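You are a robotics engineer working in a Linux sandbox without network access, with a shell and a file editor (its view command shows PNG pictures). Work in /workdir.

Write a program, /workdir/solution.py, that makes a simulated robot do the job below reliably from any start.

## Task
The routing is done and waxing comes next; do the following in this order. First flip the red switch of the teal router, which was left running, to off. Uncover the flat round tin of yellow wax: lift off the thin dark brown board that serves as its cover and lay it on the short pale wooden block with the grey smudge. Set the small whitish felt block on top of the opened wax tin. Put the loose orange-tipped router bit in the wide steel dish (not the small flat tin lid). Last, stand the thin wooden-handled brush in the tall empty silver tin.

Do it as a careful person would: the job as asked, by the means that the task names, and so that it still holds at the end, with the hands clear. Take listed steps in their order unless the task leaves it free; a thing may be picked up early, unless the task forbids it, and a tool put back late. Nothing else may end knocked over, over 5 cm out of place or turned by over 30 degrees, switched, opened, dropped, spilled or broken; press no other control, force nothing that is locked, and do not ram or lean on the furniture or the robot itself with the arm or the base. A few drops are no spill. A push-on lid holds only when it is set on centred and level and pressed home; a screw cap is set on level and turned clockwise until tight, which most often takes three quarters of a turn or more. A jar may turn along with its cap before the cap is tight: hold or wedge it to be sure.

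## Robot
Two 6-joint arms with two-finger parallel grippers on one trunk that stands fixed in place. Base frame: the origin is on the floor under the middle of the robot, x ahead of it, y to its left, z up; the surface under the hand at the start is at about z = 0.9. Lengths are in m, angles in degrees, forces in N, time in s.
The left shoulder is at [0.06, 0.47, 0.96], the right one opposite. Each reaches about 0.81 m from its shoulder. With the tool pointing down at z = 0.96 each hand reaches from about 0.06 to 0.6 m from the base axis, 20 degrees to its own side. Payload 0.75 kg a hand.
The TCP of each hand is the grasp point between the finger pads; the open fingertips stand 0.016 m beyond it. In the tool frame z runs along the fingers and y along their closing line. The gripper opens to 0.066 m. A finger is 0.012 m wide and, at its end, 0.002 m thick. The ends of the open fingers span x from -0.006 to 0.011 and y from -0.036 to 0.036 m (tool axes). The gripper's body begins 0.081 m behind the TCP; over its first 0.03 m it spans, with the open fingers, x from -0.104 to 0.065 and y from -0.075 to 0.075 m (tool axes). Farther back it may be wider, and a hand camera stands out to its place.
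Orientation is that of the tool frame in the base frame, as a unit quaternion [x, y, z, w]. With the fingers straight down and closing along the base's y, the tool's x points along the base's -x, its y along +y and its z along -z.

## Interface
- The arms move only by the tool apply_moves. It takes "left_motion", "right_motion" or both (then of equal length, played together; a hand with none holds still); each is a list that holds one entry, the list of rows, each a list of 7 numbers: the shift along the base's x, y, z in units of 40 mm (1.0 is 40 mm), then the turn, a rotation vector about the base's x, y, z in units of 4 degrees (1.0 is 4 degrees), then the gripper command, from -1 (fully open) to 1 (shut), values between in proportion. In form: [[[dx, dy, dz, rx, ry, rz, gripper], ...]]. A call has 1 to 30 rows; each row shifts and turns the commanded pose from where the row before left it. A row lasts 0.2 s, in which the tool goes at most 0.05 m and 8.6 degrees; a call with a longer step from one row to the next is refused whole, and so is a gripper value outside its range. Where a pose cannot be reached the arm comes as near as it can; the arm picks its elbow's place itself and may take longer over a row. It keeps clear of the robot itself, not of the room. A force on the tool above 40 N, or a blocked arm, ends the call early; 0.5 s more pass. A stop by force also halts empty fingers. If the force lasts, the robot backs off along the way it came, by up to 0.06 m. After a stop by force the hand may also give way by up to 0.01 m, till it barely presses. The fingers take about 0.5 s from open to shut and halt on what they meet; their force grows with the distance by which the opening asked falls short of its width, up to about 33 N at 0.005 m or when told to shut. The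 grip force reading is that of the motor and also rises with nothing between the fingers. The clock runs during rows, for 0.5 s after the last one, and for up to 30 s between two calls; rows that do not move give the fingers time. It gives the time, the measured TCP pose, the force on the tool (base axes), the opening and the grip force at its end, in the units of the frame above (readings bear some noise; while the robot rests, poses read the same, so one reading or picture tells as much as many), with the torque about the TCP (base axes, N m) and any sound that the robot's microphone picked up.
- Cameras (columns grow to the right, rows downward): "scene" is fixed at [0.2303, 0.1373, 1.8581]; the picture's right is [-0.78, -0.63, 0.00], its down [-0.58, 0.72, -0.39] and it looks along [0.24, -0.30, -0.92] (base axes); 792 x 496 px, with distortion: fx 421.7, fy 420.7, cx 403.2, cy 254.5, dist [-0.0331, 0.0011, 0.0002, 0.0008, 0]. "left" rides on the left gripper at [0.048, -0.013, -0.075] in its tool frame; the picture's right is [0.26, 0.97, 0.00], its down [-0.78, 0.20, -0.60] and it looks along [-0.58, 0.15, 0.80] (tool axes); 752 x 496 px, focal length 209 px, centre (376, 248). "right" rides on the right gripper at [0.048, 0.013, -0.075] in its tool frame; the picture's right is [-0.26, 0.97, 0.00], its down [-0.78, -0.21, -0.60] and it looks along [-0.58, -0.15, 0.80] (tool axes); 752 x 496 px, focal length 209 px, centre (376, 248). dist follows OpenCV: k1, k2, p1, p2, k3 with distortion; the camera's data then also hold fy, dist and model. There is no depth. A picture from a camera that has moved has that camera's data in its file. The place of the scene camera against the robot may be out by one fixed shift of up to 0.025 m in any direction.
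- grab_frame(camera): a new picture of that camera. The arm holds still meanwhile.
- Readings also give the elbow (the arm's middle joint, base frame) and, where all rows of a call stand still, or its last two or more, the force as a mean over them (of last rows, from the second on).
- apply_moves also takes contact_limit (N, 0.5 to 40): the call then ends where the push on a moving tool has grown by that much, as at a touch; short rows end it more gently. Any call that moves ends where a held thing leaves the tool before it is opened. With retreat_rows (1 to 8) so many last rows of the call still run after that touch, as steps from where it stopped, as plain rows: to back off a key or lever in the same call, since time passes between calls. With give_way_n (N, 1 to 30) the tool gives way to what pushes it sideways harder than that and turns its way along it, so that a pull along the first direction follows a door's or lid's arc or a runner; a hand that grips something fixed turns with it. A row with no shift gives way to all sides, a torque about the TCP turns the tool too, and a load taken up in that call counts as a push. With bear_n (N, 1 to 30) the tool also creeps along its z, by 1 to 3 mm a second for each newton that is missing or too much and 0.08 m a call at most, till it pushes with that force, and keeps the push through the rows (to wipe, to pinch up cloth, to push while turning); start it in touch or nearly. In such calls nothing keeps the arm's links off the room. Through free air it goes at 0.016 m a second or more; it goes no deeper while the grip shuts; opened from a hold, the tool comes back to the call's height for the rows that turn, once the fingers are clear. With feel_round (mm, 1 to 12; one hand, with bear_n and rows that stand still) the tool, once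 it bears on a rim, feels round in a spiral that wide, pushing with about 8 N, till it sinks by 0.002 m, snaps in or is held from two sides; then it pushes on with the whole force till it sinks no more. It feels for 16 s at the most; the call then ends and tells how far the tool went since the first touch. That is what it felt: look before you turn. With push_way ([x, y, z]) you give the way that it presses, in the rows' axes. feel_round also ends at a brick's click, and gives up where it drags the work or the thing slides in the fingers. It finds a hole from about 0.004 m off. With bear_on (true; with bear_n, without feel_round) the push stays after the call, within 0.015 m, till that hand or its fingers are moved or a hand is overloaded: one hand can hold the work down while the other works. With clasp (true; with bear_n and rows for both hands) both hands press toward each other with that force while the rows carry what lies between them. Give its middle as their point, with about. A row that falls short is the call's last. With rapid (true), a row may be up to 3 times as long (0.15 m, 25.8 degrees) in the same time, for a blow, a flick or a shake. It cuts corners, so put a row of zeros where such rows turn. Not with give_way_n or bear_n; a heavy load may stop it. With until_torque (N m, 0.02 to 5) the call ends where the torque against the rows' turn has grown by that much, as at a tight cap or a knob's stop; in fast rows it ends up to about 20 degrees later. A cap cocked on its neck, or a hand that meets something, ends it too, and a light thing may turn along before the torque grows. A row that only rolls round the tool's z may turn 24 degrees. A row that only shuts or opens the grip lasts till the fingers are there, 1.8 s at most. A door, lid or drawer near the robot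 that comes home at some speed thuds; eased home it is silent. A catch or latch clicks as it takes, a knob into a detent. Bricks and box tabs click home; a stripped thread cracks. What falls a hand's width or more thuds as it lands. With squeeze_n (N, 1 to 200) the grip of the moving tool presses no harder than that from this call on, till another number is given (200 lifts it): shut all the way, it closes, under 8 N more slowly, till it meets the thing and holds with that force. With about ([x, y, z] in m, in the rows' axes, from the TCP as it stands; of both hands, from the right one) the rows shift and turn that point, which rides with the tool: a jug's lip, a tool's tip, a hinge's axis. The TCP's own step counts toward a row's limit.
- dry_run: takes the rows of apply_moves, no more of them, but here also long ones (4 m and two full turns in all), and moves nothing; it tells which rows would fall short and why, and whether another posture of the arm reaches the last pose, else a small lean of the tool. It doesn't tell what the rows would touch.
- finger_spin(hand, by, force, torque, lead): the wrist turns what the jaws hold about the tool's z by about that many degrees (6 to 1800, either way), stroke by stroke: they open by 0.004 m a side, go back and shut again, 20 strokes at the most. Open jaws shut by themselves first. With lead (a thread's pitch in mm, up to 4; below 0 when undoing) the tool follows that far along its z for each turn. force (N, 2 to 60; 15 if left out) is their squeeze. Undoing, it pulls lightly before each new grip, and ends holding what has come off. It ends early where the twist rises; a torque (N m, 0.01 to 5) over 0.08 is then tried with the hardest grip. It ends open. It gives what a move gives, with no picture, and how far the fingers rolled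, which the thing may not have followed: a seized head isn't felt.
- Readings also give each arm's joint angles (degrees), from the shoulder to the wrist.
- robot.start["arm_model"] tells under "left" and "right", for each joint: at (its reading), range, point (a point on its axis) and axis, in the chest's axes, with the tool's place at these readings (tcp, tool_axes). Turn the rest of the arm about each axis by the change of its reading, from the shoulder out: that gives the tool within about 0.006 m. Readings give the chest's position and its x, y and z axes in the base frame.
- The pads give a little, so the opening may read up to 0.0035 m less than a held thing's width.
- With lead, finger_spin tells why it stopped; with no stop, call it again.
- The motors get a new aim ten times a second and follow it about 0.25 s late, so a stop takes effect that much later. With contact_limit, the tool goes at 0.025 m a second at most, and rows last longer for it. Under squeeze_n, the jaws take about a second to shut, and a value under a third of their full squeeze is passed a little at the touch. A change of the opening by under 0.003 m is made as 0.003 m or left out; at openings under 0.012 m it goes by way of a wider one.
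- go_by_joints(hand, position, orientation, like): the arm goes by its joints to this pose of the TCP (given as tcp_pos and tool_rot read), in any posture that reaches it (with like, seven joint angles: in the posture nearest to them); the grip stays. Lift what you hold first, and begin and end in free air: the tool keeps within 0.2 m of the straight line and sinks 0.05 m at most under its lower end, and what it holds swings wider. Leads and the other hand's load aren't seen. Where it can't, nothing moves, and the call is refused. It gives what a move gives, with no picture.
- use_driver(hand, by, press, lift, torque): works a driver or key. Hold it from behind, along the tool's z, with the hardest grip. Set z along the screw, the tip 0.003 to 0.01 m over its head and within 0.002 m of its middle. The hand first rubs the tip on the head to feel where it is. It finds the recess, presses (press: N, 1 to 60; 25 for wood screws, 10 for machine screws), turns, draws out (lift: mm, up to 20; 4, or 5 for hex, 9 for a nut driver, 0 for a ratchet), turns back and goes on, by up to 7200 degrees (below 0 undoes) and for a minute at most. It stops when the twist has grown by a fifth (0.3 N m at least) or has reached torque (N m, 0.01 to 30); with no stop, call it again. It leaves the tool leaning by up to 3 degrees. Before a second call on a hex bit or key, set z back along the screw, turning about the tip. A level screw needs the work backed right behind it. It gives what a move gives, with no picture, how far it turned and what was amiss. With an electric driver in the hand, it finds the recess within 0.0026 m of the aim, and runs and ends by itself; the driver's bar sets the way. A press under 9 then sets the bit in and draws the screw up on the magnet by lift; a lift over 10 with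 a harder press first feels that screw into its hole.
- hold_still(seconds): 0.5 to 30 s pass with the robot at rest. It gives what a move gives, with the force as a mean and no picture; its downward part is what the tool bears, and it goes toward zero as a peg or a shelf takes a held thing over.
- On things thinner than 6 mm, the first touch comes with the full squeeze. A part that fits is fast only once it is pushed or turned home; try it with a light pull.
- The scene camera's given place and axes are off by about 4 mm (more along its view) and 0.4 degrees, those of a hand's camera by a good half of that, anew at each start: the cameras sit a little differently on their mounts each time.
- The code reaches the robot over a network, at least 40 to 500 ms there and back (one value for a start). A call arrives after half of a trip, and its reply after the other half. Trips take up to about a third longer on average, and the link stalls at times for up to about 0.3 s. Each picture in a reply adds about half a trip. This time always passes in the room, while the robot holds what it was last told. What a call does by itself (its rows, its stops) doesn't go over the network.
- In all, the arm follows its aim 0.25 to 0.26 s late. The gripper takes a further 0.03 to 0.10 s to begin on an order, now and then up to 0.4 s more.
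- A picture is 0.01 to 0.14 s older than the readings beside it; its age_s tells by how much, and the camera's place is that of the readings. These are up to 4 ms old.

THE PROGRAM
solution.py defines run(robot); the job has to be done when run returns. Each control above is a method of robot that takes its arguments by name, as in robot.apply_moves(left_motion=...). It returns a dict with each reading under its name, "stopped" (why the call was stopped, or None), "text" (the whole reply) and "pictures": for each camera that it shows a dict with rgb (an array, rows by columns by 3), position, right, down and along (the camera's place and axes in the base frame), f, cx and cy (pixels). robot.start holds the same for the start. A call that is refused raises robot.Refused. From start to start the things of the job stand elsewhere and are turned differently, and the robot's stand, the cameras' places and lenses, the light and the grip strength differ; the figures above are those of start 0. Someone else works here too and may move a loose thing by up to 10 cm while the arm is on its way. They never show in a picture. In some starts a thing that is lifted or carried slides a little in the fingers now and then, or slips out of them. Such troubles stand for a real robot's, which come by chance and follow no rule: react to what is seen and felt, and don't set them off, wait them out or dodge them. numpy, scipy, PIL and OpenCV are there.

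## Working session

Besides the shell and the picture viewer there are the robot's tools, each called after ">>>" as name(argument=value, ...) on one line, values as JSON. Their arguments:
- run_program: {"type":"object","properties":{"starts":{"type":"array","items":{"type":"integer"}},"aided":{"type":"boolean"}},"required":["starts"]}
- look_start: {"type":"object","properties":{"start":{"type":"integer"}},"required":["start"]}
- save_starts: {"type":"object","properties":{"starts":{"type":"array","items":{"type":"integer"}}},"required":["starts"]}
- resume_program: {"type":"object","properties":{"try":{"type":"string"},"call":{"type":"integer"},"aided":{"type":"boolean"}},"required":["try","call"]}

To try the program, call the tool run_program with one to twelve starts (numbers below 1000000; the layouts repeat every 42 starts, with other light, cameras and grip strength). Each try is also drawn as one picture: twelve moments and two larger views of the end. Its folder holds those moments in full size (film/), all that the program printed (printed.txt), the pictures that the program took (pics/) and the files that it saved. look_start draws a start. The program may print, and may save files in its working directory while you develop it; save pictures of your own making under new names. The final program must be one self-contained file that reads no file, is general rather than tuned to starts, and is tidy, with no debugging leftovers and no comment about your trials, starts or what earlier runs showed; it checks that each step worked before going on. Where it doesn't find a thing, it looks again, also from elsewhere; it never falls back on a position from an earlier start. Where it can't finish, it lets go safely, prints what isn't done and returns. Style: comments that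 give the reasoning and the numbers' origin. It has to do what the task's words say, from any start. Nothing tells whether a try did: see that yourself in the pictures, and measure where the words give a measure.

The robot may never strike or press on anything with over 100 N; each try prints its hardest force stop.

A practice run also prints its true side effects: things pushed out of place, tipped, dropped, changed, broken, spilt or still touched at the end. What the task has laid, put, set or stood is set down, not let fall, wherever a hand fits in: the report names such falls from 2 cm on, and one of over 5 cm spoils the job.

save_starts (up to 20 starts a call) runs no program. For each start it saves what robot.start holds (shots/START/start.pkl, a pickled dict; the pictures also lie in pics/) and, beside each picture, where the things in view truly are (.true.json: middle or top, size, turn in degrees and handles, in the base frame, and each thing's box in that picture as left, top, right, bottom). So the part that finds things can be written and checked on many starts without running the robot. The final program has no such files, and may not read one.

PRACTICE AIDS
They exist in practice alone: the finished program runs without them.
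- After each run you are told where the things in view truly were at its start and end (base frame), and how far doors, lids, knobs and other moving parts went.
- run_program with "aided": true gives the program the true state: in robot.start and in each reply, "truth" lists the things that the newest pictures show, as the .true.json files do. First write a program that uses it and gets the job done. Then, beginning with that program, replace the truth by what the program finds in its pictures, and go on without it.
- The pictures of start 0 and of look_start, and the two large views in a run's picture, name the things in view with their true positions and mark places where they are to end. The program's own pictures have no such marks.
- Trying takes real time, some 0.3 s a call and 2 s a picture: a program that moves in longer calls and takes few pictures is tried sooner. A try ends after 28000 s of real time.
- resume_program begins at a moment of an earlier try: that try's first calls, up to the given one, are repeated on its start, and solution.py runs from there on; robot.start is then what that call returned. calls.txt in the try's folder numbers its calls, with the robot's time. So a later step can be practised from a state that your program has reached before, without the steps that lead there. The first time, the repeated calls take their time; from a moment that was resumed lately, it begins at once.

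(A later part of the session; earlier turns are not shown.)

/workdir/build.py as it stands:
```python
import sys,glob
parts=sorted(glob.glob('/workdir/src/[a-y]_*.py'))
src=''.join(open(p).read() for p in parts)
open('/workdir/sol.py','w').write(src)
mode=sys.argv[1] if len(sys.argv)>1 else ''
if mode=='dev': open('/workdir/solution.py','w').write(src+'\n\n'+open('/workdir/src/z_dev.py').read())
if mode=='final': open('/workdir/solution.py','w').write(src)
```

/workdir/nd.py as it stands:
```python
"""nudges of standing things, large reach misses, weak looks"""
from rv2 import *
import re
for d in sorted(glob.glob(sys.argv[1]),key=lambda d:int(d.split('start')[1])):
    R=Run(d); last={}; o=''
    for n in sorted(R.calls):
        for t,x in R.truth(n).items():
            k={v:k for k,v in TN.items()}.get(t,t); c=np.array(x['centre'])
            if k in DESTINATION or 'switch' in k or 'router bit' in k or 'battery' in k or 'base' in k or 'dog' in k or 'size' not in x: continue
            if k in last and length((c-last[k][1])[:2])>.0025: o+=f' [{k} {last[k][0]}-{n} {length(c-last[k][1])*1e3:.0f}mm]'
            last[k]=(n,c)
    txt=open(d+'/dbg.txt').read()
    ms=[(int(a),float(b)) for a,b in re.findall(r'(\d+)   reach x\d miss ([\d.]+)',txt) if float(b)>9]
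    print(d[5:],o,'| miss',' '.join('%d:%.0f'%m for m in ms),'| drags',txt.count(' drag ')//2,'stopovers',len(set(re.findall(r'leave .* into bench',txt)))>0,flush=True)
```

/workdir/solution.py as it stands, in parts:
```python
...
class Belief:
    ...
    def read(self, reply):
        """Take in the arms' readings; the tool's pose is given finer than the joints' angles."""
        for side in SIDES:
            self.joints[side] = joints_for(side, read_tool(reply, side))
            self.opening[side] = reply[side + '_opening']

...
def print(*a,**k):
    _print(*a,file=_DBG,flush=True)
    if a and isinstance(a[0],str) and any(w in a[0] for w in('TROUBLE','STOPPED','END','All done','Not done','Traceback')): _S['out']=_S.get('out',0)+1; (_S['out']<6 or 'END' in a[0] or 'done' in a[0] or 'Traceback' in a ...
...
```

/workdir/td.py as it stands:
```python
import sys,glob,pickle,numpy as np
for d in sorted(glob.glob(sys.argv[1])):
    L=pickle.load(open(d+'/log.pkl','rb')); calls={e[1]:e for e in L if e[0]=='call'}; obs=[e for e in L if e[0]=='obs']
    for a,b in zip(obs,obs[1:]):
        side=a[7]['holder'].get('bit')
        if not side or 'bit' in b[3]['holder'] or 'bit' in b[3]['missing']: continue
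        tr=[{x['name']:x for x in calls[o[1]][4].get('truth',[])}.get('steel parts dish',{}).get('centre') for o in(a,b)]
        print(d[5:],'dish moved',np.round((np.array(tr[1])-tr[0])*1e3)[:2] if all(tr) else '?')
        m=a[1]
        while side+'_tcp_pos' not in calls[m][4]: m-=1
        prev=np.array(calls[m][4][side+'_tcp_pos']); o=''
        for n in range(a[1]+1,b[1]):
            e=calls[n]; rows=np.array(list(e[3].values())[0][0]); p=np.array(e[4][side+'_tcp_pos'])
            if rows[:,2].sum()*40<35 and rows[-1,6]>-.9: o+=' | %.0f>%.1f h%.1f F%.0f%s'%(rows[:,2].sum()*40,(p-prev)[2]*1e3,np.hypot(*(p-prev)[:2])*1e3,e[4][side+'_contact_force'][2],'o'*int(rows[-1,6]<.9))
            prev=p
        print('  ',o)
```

>>> run_program(starts=[264,265,266,267,268,269,270,271], aided=true)

```text
start 264: the program ran to its end; ended at 353 s after 161 calls; force stops 0; side effects: none; picture: runs/028_start264/film.png
truly, at the start (base frame, m): router switch middle [0.504, 0.0, 1.04], turned to 24.0 degrees (shut -24.0, open 24.0); walnut scrap middle [0.46, 0.19, 0.936], turned -90.0 degrees; maple offcut middle [0.666, 0.293, 0.91], turned -27.0 degrees; hard felt block middle [0.445, -0.006, 0.91], turned -41.0 degrees; open wax tin middle [0.46, 0.19, 0.915], turned -90.0 degrees; widest router bit middle [0.445, -0.148, 0.93], turned -101.0 degrees; steel parts dish middle [0.506, -0.334, 0.921], turned 176.0 degrees; glue brush middle [0.345, -0.148, 0.904], turned 101.0 degrees; brush tin middle [0.687, -0.207, 0.942], turned 155.0 degrees; glue-specked bar clamp trigger middle [0.379, 0.592, 0.917], turned to -0.0 degrees (shut 0.0, open 20.0); blue-banded battery middle [0.55, 0.0, 1.099], turned -90.0 degrees; glue-specked bar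 clamp middle [0.366, 0.636, 0.917], turned -95.0 degrees; glue-specked bar clamp release lever middle [0.388, 0.629, 0.917], turned to -0.0 degrees (shut 0.0, open 10.0); plunge router middle [0.55, 0.0, 1.005], turned -90.0 degrees; steel rule middle [0.46, 0.657, 0.921], turned -148.0 degrees; glue-specked bar clamp bar middle [0.5, 0.646, 0.917], slid to 0.1159 (shut 0.0, open 0.198)
truly, at the end (base frame, m): router switch middle [0.504, 0.001, 1.03], turned to -24.0 degrees (shut -24.0, open 24.0); walnut scrap middle [0.666, 0.293, 0.926], turned -27.0 degrees; maple offcut middle [0.666, 0.293, 0.91], turned -27.0 degrees; hard felt block middle [0.459, 0.192, 0.94], turned -58.0 degrees; open wax tin middle [0.46, 0.19, 0.915], turned -90.0 degrees; widest router bit middle [0.515, -0.333, 0.923], turned 89.0 degrees; steel parts dish middle [0.506, -0.334, 0.921], turned 176.0 degrees; glue brush middle [0.688, -0.208, 0.99], turned -10.0 degrees; brush tin middle [0.687, -0.207, 0.942], turned 155.0 degrees; glue-specked bar clamp trigger middle [0.379, 0.592, 0.917], turned to -0.0 degrees (shut 0.0, open 20.0); glue-specked bar clamp bar middle [0.5, 0.646, 0.917], slid to 0.1159 (shut 0.0, open 0.198)
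truly, parts that move: router switch turns from -24 (shut) to 24 (open) degrees: 24 at the start, -24 to 24 on the way, -24 at the end; glue-specked bar clamp trigger turns from 0 (shut) to 20 (open) degrees: -0 at the start, -0 to -0 on the way, -0 at the end; glue-specked bar clamp release lever turns from 0 (shut) to 10 (open) degrees: -0 at the start, -0 to -0 on the way, -0 at the end; glue-specked bar clamp bar slides from 0 (shut) to 198 (open) mm: 115.9 at the start, 115.9 to 115.9 on the way, 115.9 at the end; router base slides from 0 (shut) to 14 (open) mm: -0 at the start, -0 to -0 on the way, -0 at the end; router bit turns from 0 (shut) to 360 (open) degrees: 168366 at the start, 168366 to 209980 on the way, 209980 at the end
   STOPPED 115 stopped in row 5 (right hand): the held thing left the tool; the commanded pose 
124 TROUBLE the brush has moved
All done.
END sim 341 real 442 cpu 65

start 265: the program ran to its end; ended at 307 s after 145 calls; force stops 0; side effects: none; picture: runs/028_start265/film.png
truly, at the start (base frame, m): router switch middle [0.504, 0.1, 1.04], turned to 24.0 degrees (shut -24.0, open 24.0); walnut scrap middle [0.46, 0.29, 0.936], turned -90.0 degrees; maple offcut middle [0.599, 0.209, 0.91], turned -27.0 degrees; hard felt block middle [0.329, 0.108, 0.91], turned 104.0 degrees; open wax tin middle [0.46, 0.29, 0.915], turned -90.0 degrees; widest router bit middle [0.556, -0.041, 0.93], turned -9.0 degrees; steel parts dish middle [0.406, -0.188, 0.921], turned 123.0 degrees; glue brush middle [0.527, 0.04, 0.904], turned -173.0 degrees; brush tin middle [0.579, -0.105, 0.942], turned -175.0 degrees; glue-specked bar clamp middle [0.366, 0.736, 0.917], turned -95.0 degrees; glue-specked bar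 clamp trigger middle [0.379, 0.692, 0.917], turned to -0.0 degrees (shut 0.0, open 20.0); glue-specked bar clamp release lever middle [0.388, 0.729, 0.917], turned to -0.0 degrees (shut 0.0, open 10.0); steel rule middle [0.46, 0.757, 0.921], turned -148.0 degrees; glue-specked bar clamp bar middle [0.5, 0.746, 0.917], slid to 0.1159 (shut 0.0, open 0.198); wax tin lid middle [0.609, -0.375, 0.904], turned -90.0 degrees
truly, at the end (base frame, m): router switch middle [0.504, 0.1, 1.03], turned to -24.0 degrees (shut -24.0, open 24.0); walnut scrap middle [0.6, 0.21, 0.926], turned -72.0 degrees; maple offcut middle [0.599, 0.209, 0.91], turned -27.0 degrees; hard felt block middle [0.461, 0.29, 0.94], turned -175.0 degrees; open wax tin middle [0.46, 0.29, 0.915], turned -90.0 degrees; widest router bit middle [0.397, -0.196, 0.923], turned 13.0 degrees; steel parts dish middle [0.406, -0.188, 0.921], turned 123.0 degrees; glue brush middle [0.567, -0.122, 0.979], turned -127.0 degrees; brush tin middle [0.579, -0.105, 0.942], turned -175.0 degrees; glue-specked bar clamp trigger middle [0.379, 0.692, 0.917], turned to -0.0 degrees (shut 0.0, open 20.0); glue-specked bar clamp middle [0.366, 0.736, 0.917], turned -95.0 degrees; glue-specked bar clamp release lever middle [0.388, 0.729, 0.917], turned to -0.0 degrees (shut 0.0, open 10.0); steel rule middle [0.46, 0.757, 0.921], turned -148.0 degrees; glue-specked bar clamp bar middle [0.5, 0.746, 0.917], slid to 0.1159 (shut 0.0, open 0.198)
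truly, parts that move: router switch turns from -24 (shut) to 24 (open) degrees: 24 at the start, -24 to 24 on the way, -24 at the end; glue-specked bar clamp trigger turns from 0 (shut) to 20 (open) degrees: -0 at the start, -0 to -0 on the way, -0 at the end; glue-specked bar clamp release lever turns from 0 (shut) to 10 (open) degrees: -0 at the start, -0 to -0 on the way, -0 at the end; glue-specked bar clamp bar slides from 0 (shut) to 198 (open) mm: 115.9 at the start, 115.9 to 115.9 on the way, 115.9 at the end; router base slides from 0 (shut) to 14 (open) mm: -0 at the start, -0 to 0.8 on the way, -0 at the end; router bit turns from 0 (shut) to 360 (open) degrees: 178577 at the start, 178577 to 212042 on the way, 212042 at the end
   STOPPED 113 stopped in row 1 (right hand): the held thing left the tool; the commanded pose 
All done.
END sim 298 real 405 cpu 63

start 266: the program ran to its end; ended at 283 s after 141 calls; force stops 0; side effects: none; picture: runs/028_start266/film.png
truly, at the start (base frame, m): router switch middle [0.504, 0.0, 1.04], turned to 24.0 degrees (shut -24.0, open 24.0); walnut scrap middle [0.46, 0.19, 0.936], turned -90.0 degrees; maple offcut middle [0.575, 0.199, 0.91], turned 74.0 degrees; hard felt block middle [0.336, 0.083, 0.91], turned 97.0 degrees; open wax tin middle [0.46, 0.19, 0.915], turned -90.0 degrees; widest router bit middle [0.507, -0.198, 0.93], turned 138.0 degrees; steel parts dish middle [0.4, -0.247, 0.921], turned -178.0 degrees; glue brush middle [0.359, -0.077, 0.904], turned -33.0 degrees; brush tin middle [0.614, -0.275, 0.942], turned -155.0 degrees; glue-specked bar clamp trigger middle [0.379, 0.592, 0.917], turned to -0.0 degrees (shut 0.0, open 20.0); glue-specked bar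 clamp middle [0.366, 0.636, 0.917], turned -95.0 degrees; glue-specked bar clamp release lever middle [0.388, 0.629, 0.917], turned to -0.0 degrees (shut 0.0, open 10.0); blue-banded battery middle [0.55, 0.0, 1.099], turned -90.0 degrees; plunge router middle [0.55, 0.0, 1.005], turned -90.0 degrees; glue-specked bar clamp bar middle [0.5, 0.646, 0.917], slid to 0.1159 (shut 0.0, open 0.198); router base middle [0.549, -0.001, 0.912], slid to -0.0 (shut 0.0, open 0.014)
truly, at the end (base frame, m): router switch middle [0.504, 0.001, 1.03], turned to -24.0 degrees (shut -24.0, open 24.0); walnut scrap middle [0.575, 0.198, 0.926], turned -76.0 degrees; maple offcut middle [0.575, 0.199, 0.91], turned 74.0 degrees; hard felt block middle [0.459, 0.191, 0.94], turned 117.0 degrees; open wax tin middle [0.46, 0.19, 0.915], turned -90.0 degrees; widest router bit middle [0.405, -0.244, 0.923], turned -62.0 degrees; steel parts dish middle [0.4, -0.247, 0.921], turned -178.0 degrees; glue brush middle [0.615, -0.272, 0.99], turned 77.0 degrees; brush tin middle [0.614, -0.275, 0.942], turned -155.0 degrees; glue-specked bar clamp middle [0.366, 0.636, 0.917], turned -95.0 degrees; glue-specked bar clamp trigger middle [0.379, 0.592, 0.917], turned to -0.0 degrees (shut 0.0, open 20.0); glue-specked bar clamp release lever middle [0.388, 0.629, 0.917], turned to -0.0 degrees (shut 0.0, open 10.0); steel rule middle [0.46, 0.657, 0.921], turned -148.0 degrees; glue-specked bar clamp bar middle [0.5, 0.646, 0.917], slid to 0.1159 (shut 0.0, open 0.198)
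truly, parts that move: router switch turns from -24 (shut) to 24 (open) degrees: 24 at the start, -24 to 24 on the way, -24 at the end; glue-specked bar clamp trigger turns from 0 (shut) to 20 (open) degrees: -0 at the start, -0 to -0 on the way, -0 at the end; glue-specked bar clamp release lever turns from 0 (shut) to 10 (open) degrees: -0 at the start, -0 to -0 on the way, -0 at the end; glue-specked bar clamp bar slides from 0 (shut) to 198 (open) mm: 115.9 at the start, 115.9 to 115.9 on the way, 115.9 at the end; router base slides from 0 (shut) to 14 (open) mm: -0 at the start, -0 to 1.8 on the way, -0 at the end; router bit turns from 0 (shut) to 360 (open) degrees: 165440 at the start, 165440 to 204792 on the way, 204792 at the end
All done.
END sim 274 real 389 cpu 50

start 267: the program ran to its end; ended at 269 s after 132 calls; force stops 0; side effects: none; picture: runs/028_start267/film.png
truly, at the start (base frame, m): router switch middle [0.504, 0.0, 1.04], turned to 24.0 degrees (shut -24.0, open 24.0); walnut scrap middle [0.46, 0.19, 0.936], turned -90.0 degrees; maple offcut middle [0.583, 0.207, 0.91], turned 121.0 degrees; hard felt block middle [0.432, -0.06, 0.91], turned 84.0 degrees; open wax tin middle [0.46, 0.19, 0.915], turned -90.0 degrees; widest router bit middle [0.421, -0.14, 0.93], turned 134.0 degrees; steel parts dish middle [0.532, -0.34, 0.921], turned -2.0 degrees; glue brush middle [0.387, -0.258, 0.904], turned 99.0 degrees; brush tin middle [0.72, -0.19, 0.942], turned -39.0 degrees; glue-specked bar clamp trigger middle [0.379, 0.592, 0.917], turned to -0.0 degrees (shut 0.0, open 20.0); glue-specked bar clamp middle [0.366, 0.636, 0.917], turned -95.0 degrees; glue-specked bar clamp release lever middle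 [0.388, 0.629, 0.917], turned to -0.0 degrees (shut 0.0, open 10.0); blue-banded battery middle [0.55, 0.0, 1.099], turned -90.0 degrees; steel rule middle [0.46, 0.657, 0.921], turned -148.0 degrees; plunge router middle [0.55, 0.0, 1.005], turned -90.0 degrees; glue-specked bar clamp bar middle [0.5, 0.646, 0.917], slid to 0.1159 (shut 0.0, open 0.198)
truly, at the end (base frame, m): router switch middle [0.504, -0.001, 1.03], turned to -24.0 degrees (shut -24.0, open 24.0); walnut scrap middle [0.583, 0.206, 0.926], turned -59.0 degrees; maple offcut middle [0.583, 0.207, 0.91], turned 121.0 degrees; hard felt block middle [0.458, 0.185, 0.94], turned -135.0 degrees; open wax tin middle [0.46, 0.19, 0.915], turned -90.0 degrees; widest router bit middle [0.534, -0.329, 0.923], turned -45.0 degrees; steel parts dish middle [0.532, -0.34, 0.921], turned -2.0 degrees; glue brush middle [0.721, -0.19, 0.99], turned 2.0 degrees; brush tin middle [0.72, -0.19, 0.942], turned -39.0 degrees; glue-specked bar clamp middle [0.366, 0.636, 0.917], turned -95.0 degrees; glue-specked bar clamp trigger middle [0.379, 0.592, 0.917], turned to -0.0 degrees (shut 0.0, open 20.0); glue-specked bar clamp release lever middle [0.388, 0.629, 0.917], turned to -0.0 degrees (shut 0.0, open 10.0); steel rule middle [0.46, 0.657, 0.921], turned -148.0 degrees; glue-specked bar clamp bar middle [0.5, 0.646, 0.917], slid to 0.1159 (shut 0.0, open 0.198)
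truly, parts that move: router switch turns from -24 (shut) to 24 (open) degrees: 24 at the start, -24 to 24 on the way, -24 at the end; glue-specked bar clamp trigger turns from 0 (shut) to 20 (open) degrees: -0 at the start, -0 to -0 on the way, -0 at the end; glue-specked bar clamp release lever turns from 0 (shut) to 10 (open) degrees: -0 at the start, -0 to -0 on the way, -0 at the end; glue-specked bar clamp bar slides from 0 (shut) to 198 (open) mm: 115.9 at the start, 115.9 to 115.9 on the way, 115.9 at the end; router base slides from 0 (shut) to 14 (open) mm: -0 at the start, -0 to 0.7 on the way, -0 at the end; router bit turns from 0 (shut) to 360 (open) degrees: 160451 at the start, 160451 to 192153 on the way, 192153 at the end; third cabinet top drawer slides from 0 (shut) to 380 (open) mm: -0 at the start, -0 to -0 on the way, -0 at the end
All done.
END sim 258 real 383 cpu 58

start 268: the program ran to its end; ended at 267 s after 133 calls; force stops 0; side effects: none; picture: runs/028_start268/film.png
truly, at the start (base frame, m): router switch middle [0.454, 0.05, 1.04], turned to 24.0 degrees (shut -24.0, open 24.0); walnut scrap middle [0.41, 0.24, 0.936], turned -90.0 degrees; maple offcut middle [0.553, 0.262, 0.91], turned -169.0 degrees; hard felt block middle [0.378, 0.127, 0.91], turned 7.0 degrees; open wax tin middle [0.41, 0.24, 0.915], turned -90.0 degrees; widest router bit middle [0.518, -0.092, 0.93], turned 134.0 degrees; steel parts dish middle [0.385, -0.234, 0.921], turned -113.0 degrees; glue brush middle [0.329, -0.03, 0.904], turned -113.0 degrees; brush tin middle [0.622, -0.047, 0.942], turned 160.0 degrees; blue-banded battery middle [0.5, 0.05, 1.099], turned -90.0 degrees; plunge router middle [0.5, 0.05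, 1.005], turned -90.0 degrees; router bit middle [0.5, 0.05, 0.936], turned to 24452.6 degrees (shut 0.0, open 360.0); router base middle [0.499, 0.049, 0.912], slid to -0.0 (shut 0.0, open 0.014); wax tin lid middle [0.559, -0.425, 0.904], turned -90.0 degrees; brass bench dog middle [0.635, -0.498, 0.911], turned -90.0 degrees
truly, at the end (base frame, m): router switch middle [0.454, 0.05, 1.03], turned to -24.0 degrees (shut -24.0, open 24.0); walnut scrap middle [0.554, 0.261, 0.926], turned -168.0 degrees; maple offcut middle [0.553, 0.262, 0.91], turned -169.0 degrees; hard felt block middle [0.41, 0.24, 0.94], turned 148.0 degrees; open wax tin middle [0.41, 0.24, 0.915], turned -90.0 degrees; widest router bit middle [0.393, -0.238, 0.923], turned 104.0 degrees; steel parts dish middle [0.385, -0.234, 0.921], turned -113.0 degrees; glue brush middle [0.621, -0.044, 0.99], turned -114.0 degrees; brush tin middle [0.622, -0.047, 0.942], turned 160.0 degrees; glue-specked bar clamp trigger middle [0.329, 0.642, 0.917], turned to -0.0 degrees (shut 0.0, open 20.0); glue-specked bar clamp middle [0.316, 0.686, 0.917], turned -95.0 degrees; glue-specked bar clamp release lever middle [0.338, 0.679, 0.917], turned to -0.0 degrees (shut 0.0, open 10.0); steel rule middle [0.41, 0.707, 0.921], turned -148.0 degrees; glue-specked bar clamp bar middle [0.45, 0.696, 0.917], slid to 0.1159 (shut 0.0, open 0.198)
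truly, parts that move: router switch turns from -24 (shut) to 24 (open) degrees: 24 at the start, -24 to 24 on the way, -24 at the end; router bit turns from 0 (shut) to 360 (open) degrees: 24452.6 at the start, 24452.6 to 186432 on the way, 186432 at the end; router base slides from 0 (shut) to 14 (open) mm: -0 at the start, -0 to -0 on the way, -0 at the end; glue-specked bar clamp trigger turns from 0 (shut) to 20 (open) degrees: -0 at the start, -0 to -0 on the way, -0 at the end; glue-specked bar clamp release lever turns from 0 (shut) to 10 (open) degrees: -0 at the start, -0 to -0 on the way, -0 at the end; glue-specked bar clamp bar slides from 0 (shut) to 198 (open) mm: 115.9 at the start, 115.9 to 115.9 on the way, 115.9 at the end
All done.
END sim 255 real 370 cpu 59

start 269: the program ran to its end; ended at 328 s after 150 calls; force stops 0; side effects: none; picture: runs/028_start269/film.png
truly, at the start (base frame, m): router switch middle [0.554, -0.05, 1.04], turned to 24.0 degrees (shut -24.0, open 24.0); walnut scrap middle [0.51, 0.14, 0.936], turned -90.0 degrees; maple offcut middle [0.703, 0.24, 0.91], turned -150.0 degrees; hard felt block middle [0.588, 0.042, 0.91], turned -16.0 degrees; open wax tin middle [0.51, 0.14, 0.915], turned -90.0 degrees; widest router bit middle [0.484, -0.095, 0.93], turned 68.0 degrees; steel parts dish middle [0.42, -0.346, 0.921], turned -10.0 degrees; glue brush middle [0.404, -0.077, 0.904], turned 101.0 degrees; brush tin middle [0.666, -0.277, 0.942], turned -126.0 degrees; blue-banded battery middle [0.6, -0.05, 1.099], turned -90.0 degrees; plunge router middle [0.6, -0.05, 1.005], turned -90.0 degrees; router base middle [0.599, -0.051, 0.912], slid to -0.0 (shut 0.0, open 0.014)
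truly, at the end (base frame, m): router switch middle [0.554, -0.05, 1.03], turned to -24.0 degrees (shut -24.0, open 24.0); walnut scrap middle [0.704, 0.238, 0.926], turned 0.0 degrees; maple offcut middle [0.703, 0.24, 0.91], turned -150.0 degrees; hard felt block middle [0.507, 0.141, 0.94], turned -32.0 degrees; open wax tin middle [0.51, 0.14, 0.915], turned -90.0 degrees; widest router bit middle [0.43, -0.35, 0.923], turned -75.0 degrees; steel parts dish middle [0.42, -0.346, 0.921], turned -10.0 degrees; glue brush middle [0.678, -0.26, 0.979], turned 58.0 degrees; brush tin middle [0.666, -0.277, 0.942], turned -126.0 degrees; glue-specked bar clamp bar middle [0.55, 0.596, 0.917], slid to 0.1159 (shut 0.0, open 0.198)
truly, parts that move: router switch turns from -24 (shut) to 24 (open) degrees: 24 at the start, -24 to 24 on the way, -24 at the end; router base slides from 0 (shut) to 14 (open) mm: -0 at the start, -0 to 3.3 on the way, -0 at the end; glue-specked bar clamp trigger turns from 0 (shut) to 20 (open) degrees: -0 at the start, -0 to -0 on the way, -0 at the end; glue-specked bar clamp bar slides from 0 (shut) to 198 (open) mm: 115.9 at the start, 115.9 to 115.9 on the way, 115.9 at the end; router bit turns from 0 (shut) to 360 (open) degrees: 232624 at the start, 232624 to 326122 on the way, 326122 at the end; glue-specked bar clamp release lever turns from 0 (shut) to 10 (open) degrees: -0 at the start, -0 to -0 on the way, -0 at the end; third cabinet top drawer slides from 0 (shut) to 380 (open) mm: -0 at the start, -0 to -0 on the way, -0 at the end
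117 TROUBLE the brush has moved
All done.
END sim 318 real 440 cpu 74

start 270: the program ran to its end; ended at 408 s after 172 calls; force stops 0; side effects: none; picture: runs/028_start270/film.png
truly, at the start (base frame, m): router switch middle [0.504, 0.0, 1.04], turned to 24.0 degrees (shut -24.0, open 24.0); walnut scrap middle [0.46, 0.19, 0.936], turned -90.0 degrees; maple offcut middle [0.681, 0.239, 0.91], turned 118.0 degrees; hard felt block middle [0.552, 0.157, 0.91], turned 165.0 degrees; open wax tin middle [0.46, 0.19, 0.915], turned -90.0 degrees; widest router bit middle [0.418, -0.123, 0.93], turned -112.0 degrees; steel parts dish middle [0.422, -0.341, 0.921], turned -10.0 degrees; glue brush middle [0.385, 0.018, 0.904], turned 28.0 degrees; brush tin middle [0.698, -0.186, 0.942], turned -10.0 degrees; blue-banded battery middle [0.55, 0.0, 1.099], turned -90.0 degrees; plunge router middle [0.55, 0.0, 1.005], turned -90.0 degrees; router base middle [0.549, -0.001, 0.912], slid to -0.0 (shut 0.0, open 0.014)
truly, at the end (base frame, m): router switch middle [0.504, 0.0, 1.03], turned to -24.0 degrees (shut -24.0, open 24.0); walnut scrap middle [0.68, 0.239, 0.926], turned -47.0 degrees; maple offcut middle [0.681, 0.239, 0.91], turned 118.0 degrees; hard felt block middle [0.461, 0.19, 0.94], turned 173.0 degrees; open wax tin middle [0.461, 0.19, 0.915], turned -90.0 degrees; widest router bit middle [0.426, -0.345, 0.923], turned 0.0 degrees; steel parts dish middle [0.422, -0.341, 0.921], turned -10.0 degrees; glue brush middle [0.709, -0.168, 0.979], turned 59.0 degrees; brush tin middle [0.698, -0.186, 0.942], turned -10.0 degrees; glue-specked bar clamp middle [0.366, 0.636, 0.917], turned -95.0 degrees; glue-specked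 bar clamp trigger middle [0.379, 0.592, 0.917], turned to -0.0 degrees (shut 0.0, open 20.0); glue-specked bar clamp release lever middle [0.388, 0.629, 0.917], turned to -0.0 degrees (shut 0.0, open 10.0); steel rule middle [0.46, 0.657, 0.921], turned -148.0 degrees; glue-specked bar clamp bar middle [0.5, 0.646, 0.917], slid to 0.1159 (shut 0.0, open 0.198)
truly, parts that move: router switch turns from -24 (shut) to 24 (open) degrees: 24 at the start, -24 to 24 on the way, -24 at the end; router base slides from 0 (shut) to 14 (open) mm: -0 at the start, -0 to 0.3 on the way, -0 at the end; glue-specked bar clamp trigger turns from 0 (shut) to 20 (open) degrees: -0 at the start, -0 to -0 on the way, -0 at the end; glue-specked bar clamp release lever turns from 0 (shut) to 10 (open) degrees: -0 at the start, -0 to -0 on the way, -0 at the end; glue-specked bar clamp bar slides from 0 (shut) to 198 (open) mm: 115.9 at the start, 115.9 to 115.9 on the way, 115.9 at the end; router bit turns from 0 (shut) to 360 (open) degrees: 186227 at the start, 186227 to 226011 on the way, 226011 at the end
133 TROUBLE the brush has moved
All done.
END sim 399 real 487 cpu 70

start 271: the program ran to its end; ended at 286 s after 154 calls; force stops 0; side effects: none; picture: runs/028_start271/film.png
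truly, at the start (base frame, m): router switch middle [0.554, 0.05, 1.04], turned to 24.0 degrees (shut -24.0, open 24.0); walnut scrap middle [0.51, 0.24, 0.936], turned -90.0 degrees; maple offcut middle [0.694, 0.306, 0.91], turned 142.0 degrees; hard felt block middle [0.516, 0.124, 0.91], turned -77.0 degrees; open wax tin middle [0.51, 0.24, 0.915], turned -90.0 degrees; widest router bit middle [0.416, -0.113, 0.93], turned -31.0 degrees; steel parts dish middle [0.46, -0.234, 0.921], turned -19.0 degrees; glue brush middle [0.403, 0.039, 0.904], turned 70.0 degrees; brush tin middle [0.689, -0.245, 0.942], turned -37.0 degrees; glue-specked bar clamp middle [0.416, 0.686, 0.917], turned -95.0 degrees; glue-specked bar clamp trigger middle [0.429, 0.642, 0.917], turned to -0.0 degrees (shut 0.0, open 20.0); glue-specked bar clamp release lever middle [0.438, 0.679, 0.917], turned to -0.0 degrees (shut 0.0, open 10.0); steel rule middle [0.51, 0.707, 0.921], turned -148.0 degrees; blue-banded battery middle [0.6, 0.05, 1.099], turned -90.0 degrees; glue-specked bar clamp bar middle [0.55, 0.696, 0.917], slid to 0.1159 (shut 0.0, open 0.198); plunge router middle [0.6, 0.05, 1.005], turned -90.0 degrees
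truly, at the end (base frame, m): router switch middle [0.554, 0.05, 1.03], turned to -24.0 degrees (shut -24.0, open 24.0); walnut scrap middle [0.695, 0.305, 0.926], turned -37.0 degrees; maple offcut middle [0.694, 0.306, 0.91], turned 142.0 degrees; hard felt block middle [0.515, 0.242, 0.94], turned -47.0 degrees; open wax tin middle [0.512, 0.241, 0.915], turned -91.0 degrees; widest router bit middle [0.464, -0.223, 0.923], turned -31.0 degrees; steel parts dish middle [0.46, -0.234, 0.921], turned -19.0 degrees; glue brush middle [0.689, -0.245, 0.99], turned 66.0 degrees; brush tin middle [0.689, -0.245, 0.942], turned -37.0 degrees; glue-specked bar clamp bar middle [0.55, 0.696, 0.917], slid to 0.1159 (shut 0.0, open 0.198)
truly, parts that move: router switch turns from -24 (shut) to 24 (open) degrees: 24 at the start, -24 to 24 on the way, -24 at the end; glue-specked bar clamp trigger turns from 0 (shut) to 20 (open) degrees: -0 at the start, -0 to -0 on the way, -0 at the end; glue-specked bar clamp release lever turns from 0 (shut) to 10 (open) degrees: -0 at the start, -0 to -0 on the way, -0 at the end; glue-specked bar clamp bar slides from 0 (shut) to 198 (open) mm: 115.9 at the start, 115.9 to 115.9 on the way, 115.9 at the end; router base slides from 0 (shut) to 14 (open) mm: -0 at the start, -0 to 2.6 on the way, -0 at the end; router bit turns from 0 (shut) to 360 (open) degrees: 168599 at the start, 168599 to 191488 on the way, 191488 at the end
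All done.
END sim 275 real 395 cpu 63
```

```bash
cd /workdir && python3 td.py 'runs/028_*' | cut -c1-190; python3 nd.py 'runs/028_*' | tail -12; for a in "28.264 116 132" "28.269 108 126" "28.270 124 142"; do echo "== $a"; ./dd $a brush; done
```

```text
028_start264 dish moved [0. 0.]
    | -22>-14.4 h3.9 F8 | -4>-2.4 h0.3 F9 | -4>-3.7 h0.4 F10 | -4>-0.1 h1.2 F16 | 4>0.0 h0.1 F6 | 23>1.5 h0.4 F-8 | 0>0.6 h0.6 F-8o
028_start265 dish moved [0. 0.]
    | -14>-11.5 h1.8 F16 | 2>0.0 h0.0 F13 | -4>0.0 h0.1 F16 | 4>0.0 h0.1 F10 | 21>2.1 h1.5 F-8 | 0>0.5 h0.3 F-5o
028_start266 dish moved [0. 0.]
    | -12>-11.9 h1.0 F8 | -4>-2.1 h0.6 F9 | -4>-3.8 h0.3 F10 | -4>-3.1 h0.1 F12 | -4>0.0 h1.1 F15 | 4>-0.1 h0.0 F7 | 19>1.7 h0.4 F-10 | 0>0.8 h0.2 F-6o
028_start267 dish moved [0. 0.]
    | -15>-12.3 h0.6 F9 | -4>-3.2 h0.1 F13 | -4>0.0 h1.2 F15 | 4>0.0 h0.0 F7 | 24>0.9 h1.6 F-9 | 0>0.8 h1.3 F-6o
028_start268 dish moved [0. 0.]
    | -13>-11.7 h1.5 F7 | -4>-2.2 h0.2 F8 | -4>-0.2 h0.3 F17 | 4>0.0 h0.1 F6 | 20>1.9 h0.6 F-7 | 0>1.0 h0.1 F-6o
028_start269 dish moved [0. 0.]
    | -15>-13.0 h2.0 F9 | -4>-3.6 h0.6 F10 | -4>-3.9 h0.7 F9 | -4>-1.8 h0.5 F13 | 4>-0.1 h0.1 F3 | 18>2.8 h0.2 F-10 | 0>2.4 h1.9 F-4o
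028_start270 dish moved [0. 0.]
    | -12>-10.7 h1.3 F8 | -4>-3.5 h1.3 F8 | -4>-1.7 h0.2 F13 | 4>0.0 h0.1 F8 | 21>3.6 h1.1 F-7 | 0>1.4 h0.4 F-5o
028_start271 dish moved [0. 0.]
    | -12>-11.3 h2.0 F7 | -4>-4.0 h0.3 F8 | -4>-1.1 h0.6 F14 | 4>0.0 h0.0 F5 | 23>1.9 h0.1 F-9 | 0>1.6 h1.0 F-7o
028_start264  | miss  | drags 0 stopovers False
028_start265  | miss  | drags 0 stopovers False
028_start266  | miss  | drags 0 stopovers False
028_start267  | miss  | drags 0 stopovers False
028_start268  | miss  | drags 0 stopovers False
028_start269  | miss  | drags 0 stopovers False
028_start270  | miss  | drags 0 stopovers True
028_start271  | miss  | drags 0 stopovers True
== 28.264 116 132
119 t248 look scene 3.4s brush 0.72/1.0 mv83 e[ 1 -6 0]
119 pick brush right cost 0.9 az -26 tilt 0 q [ 49 30 75 0 76 128] into tall tin leg [ 0 0 62] 0.3s
121 t258 look right 0.3s brush 0.84/1.0 mv1 e[ 1 -7 0]
121 pick brush right cost 0.9 az -35 tilt 0 q [ 49 30 75 0 76 127] into tall tin leg [ 0 0 62] 0.3s
123 reach x1 miss 2.2 [-0.1 -0.2 -1.9]
124 t262 look right 1.7s brush 0.77/0.9 mv54 e[ 2 -6 0]
124 TROUBLE the brush has moved
128 t275 look scene 1.9s brush 0.78/1.0 mv1 e[ 1 -6 0]
128 pick brush right cost 1.4 az -79 tilt 8 q [ 55 32 71 -6 83 136] into tall tin leg [ 0 0 62] 0.3s
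130 t283 look right 0.2s brush 0.84/1.0 mv2 e[ 2 -7 0]
130 pick brush right cost 1.5 az -79 tilt 8 q [ 55 32 71 -6 83 135] into tall tin leg [ 0 0 62] 0.3s
== 28.269 108 126
110 t230 look right 4.7s
112 t238 look scene 1.8s brush 0.82/1.0 mv1 e[ 3 -3 0]
112 pick brush right cost 2.9 az 100 tilt 8 q [ 49 36 64 6 75 127] into tall tin leg [ 1 -7 62] 0.7s
114 t246 look right 0.2s brush 0.84/1.0 mv1 e[ 3 -4 0]
114 pick brush right cost 2.9 az 100 tilt 8 q [ 48 36 65 6 75 127] into tall tin leg [ 1 -7 62] 0.4s
116 reach x1 miss 3.0 [-0.9 -1.2 -2. ]
117 t250 look right 1.9s brush?! 0.15/1.0 mv4 e[-65 72 0]
117 TROUBLE the brush has moved
120 t259 look scene 3.4s brush 0.84/1.0 mv104 e[ 3 -4 0]
120 pick brush right cost 2.4 az 98 tilt 8 q [ 37 36 65 7 76 118] into tall tin leg [ 0 0 62] 0.4s
122 t268 look right 0.3s brush 0.85/1.0 mv1 e[ 3 -3 0]
122 pick brush right cost 2.1 az 98 tilt 8 q [ 37 36 65 7 76 118] into tall tin leg [ 0 0 62] 0.4s
125 reach x2 miss 2.2 [0.1 1.1 1.6]
126 t273 look right 0.2s brush 0.86/1.0 mv1 e[ 2 -3 1]
== 28.270 124 142
124 t281 look right 0.2s brush 0.77/1.0 mv3 e[-1 -5 0]
127 t290 look scene 0.9s brush 0.83/1.0 mv3 e[-1 -4 0]
127 pick brush right cost 4.1 az -96 tilt 18 q [ 42 31 73 -12 89 -107] into tall tin leg [ 0 0 62] 1.1s
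127 pick brush right cost 0.7 az -34 tilt 23 q [ 47 19 95 -26 65 -92] into bench leg [ 0 0 62] 0.4s
130 t301 look right 0.2s brush 0.87/1.0 mv2 e[-1 -5 0]
130 pick brush right cost 3.7 az -123 tilt 16 q [ 39 33 71 -5 92 -111] into tall tin leg [ 0 0 62] 0.5s
132 reach x1 miss 1.7 [-1.5 -0.3 -0. ]
133 t306 look right 1.9s brush 0.91/0.7 mv58 e[ 1 -6 0]
133 TROUBLE the brush has moved
138 t326 look scene 0.9s brush 0.84/1.0 mv2 e[-1 -4 0]
138 pick brush right cost 6.5 az -91 tilt 17 q [ 34 34 69 -14 88 -116] into tall tin leg [ 0 0 62] 1.2s
138 pick brush right cost 2.2 az -30 tilt 8 q [ 41 17 95 -8 66 -106] into bench leg [ 0 0 62] 0.3s
141 t337 look right 0.2s brush 0.85/1.0 mv1 e[-1 -5 0]
141 pick brush right cost 7.0 az -91 tilt 17 q [ 34 33 69 -14 87 -116] into tall tin leg [ 0 0 62] 1.0s
141 pick brush right cost 4.2 az -30 tilt 8 q [ 41 17 95 -8 66 -106] into bench leg [ 0 0 62] 0.3s
```

```bash
cd /workdir && python3 build.py final && cp solution.py final_v3.py && rm -rf src_bak6 && cp -r src src_bak6; grep -nE "_INJECT|pickle|open\(|truth|dbg" solution.py; awk 'length>120{print FILENAME": "FNR}' solution.py; python3 -W error -c "import solution" && echo ok; python3 - <<'E'
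import ast,re
s=open('/workdir/solution.py').read(); t=ast.parse(s)
names=[n.name for n in ast.walk(t) if isinstance(n,(ast.FunctionDef,ast.ClassDef))]+[x.id for n in t.body if isinstance(n,ast.Assign) for y in n.targets for x in ast.walk(y) if isinstance(x,ast.Name)]
print('unused:',[n for n in names if len(re.findall(r'\b%s\b'%n,s))<2])
E
grep -nEi "#.*\b(trial|tries|try |start [0-9]|runs?\b)" solution.py
```

```text
ok
unused: ['run']
1782:        self.fallen.discard(name)       # even if it fell into place, it gets one try at being set down properly
```

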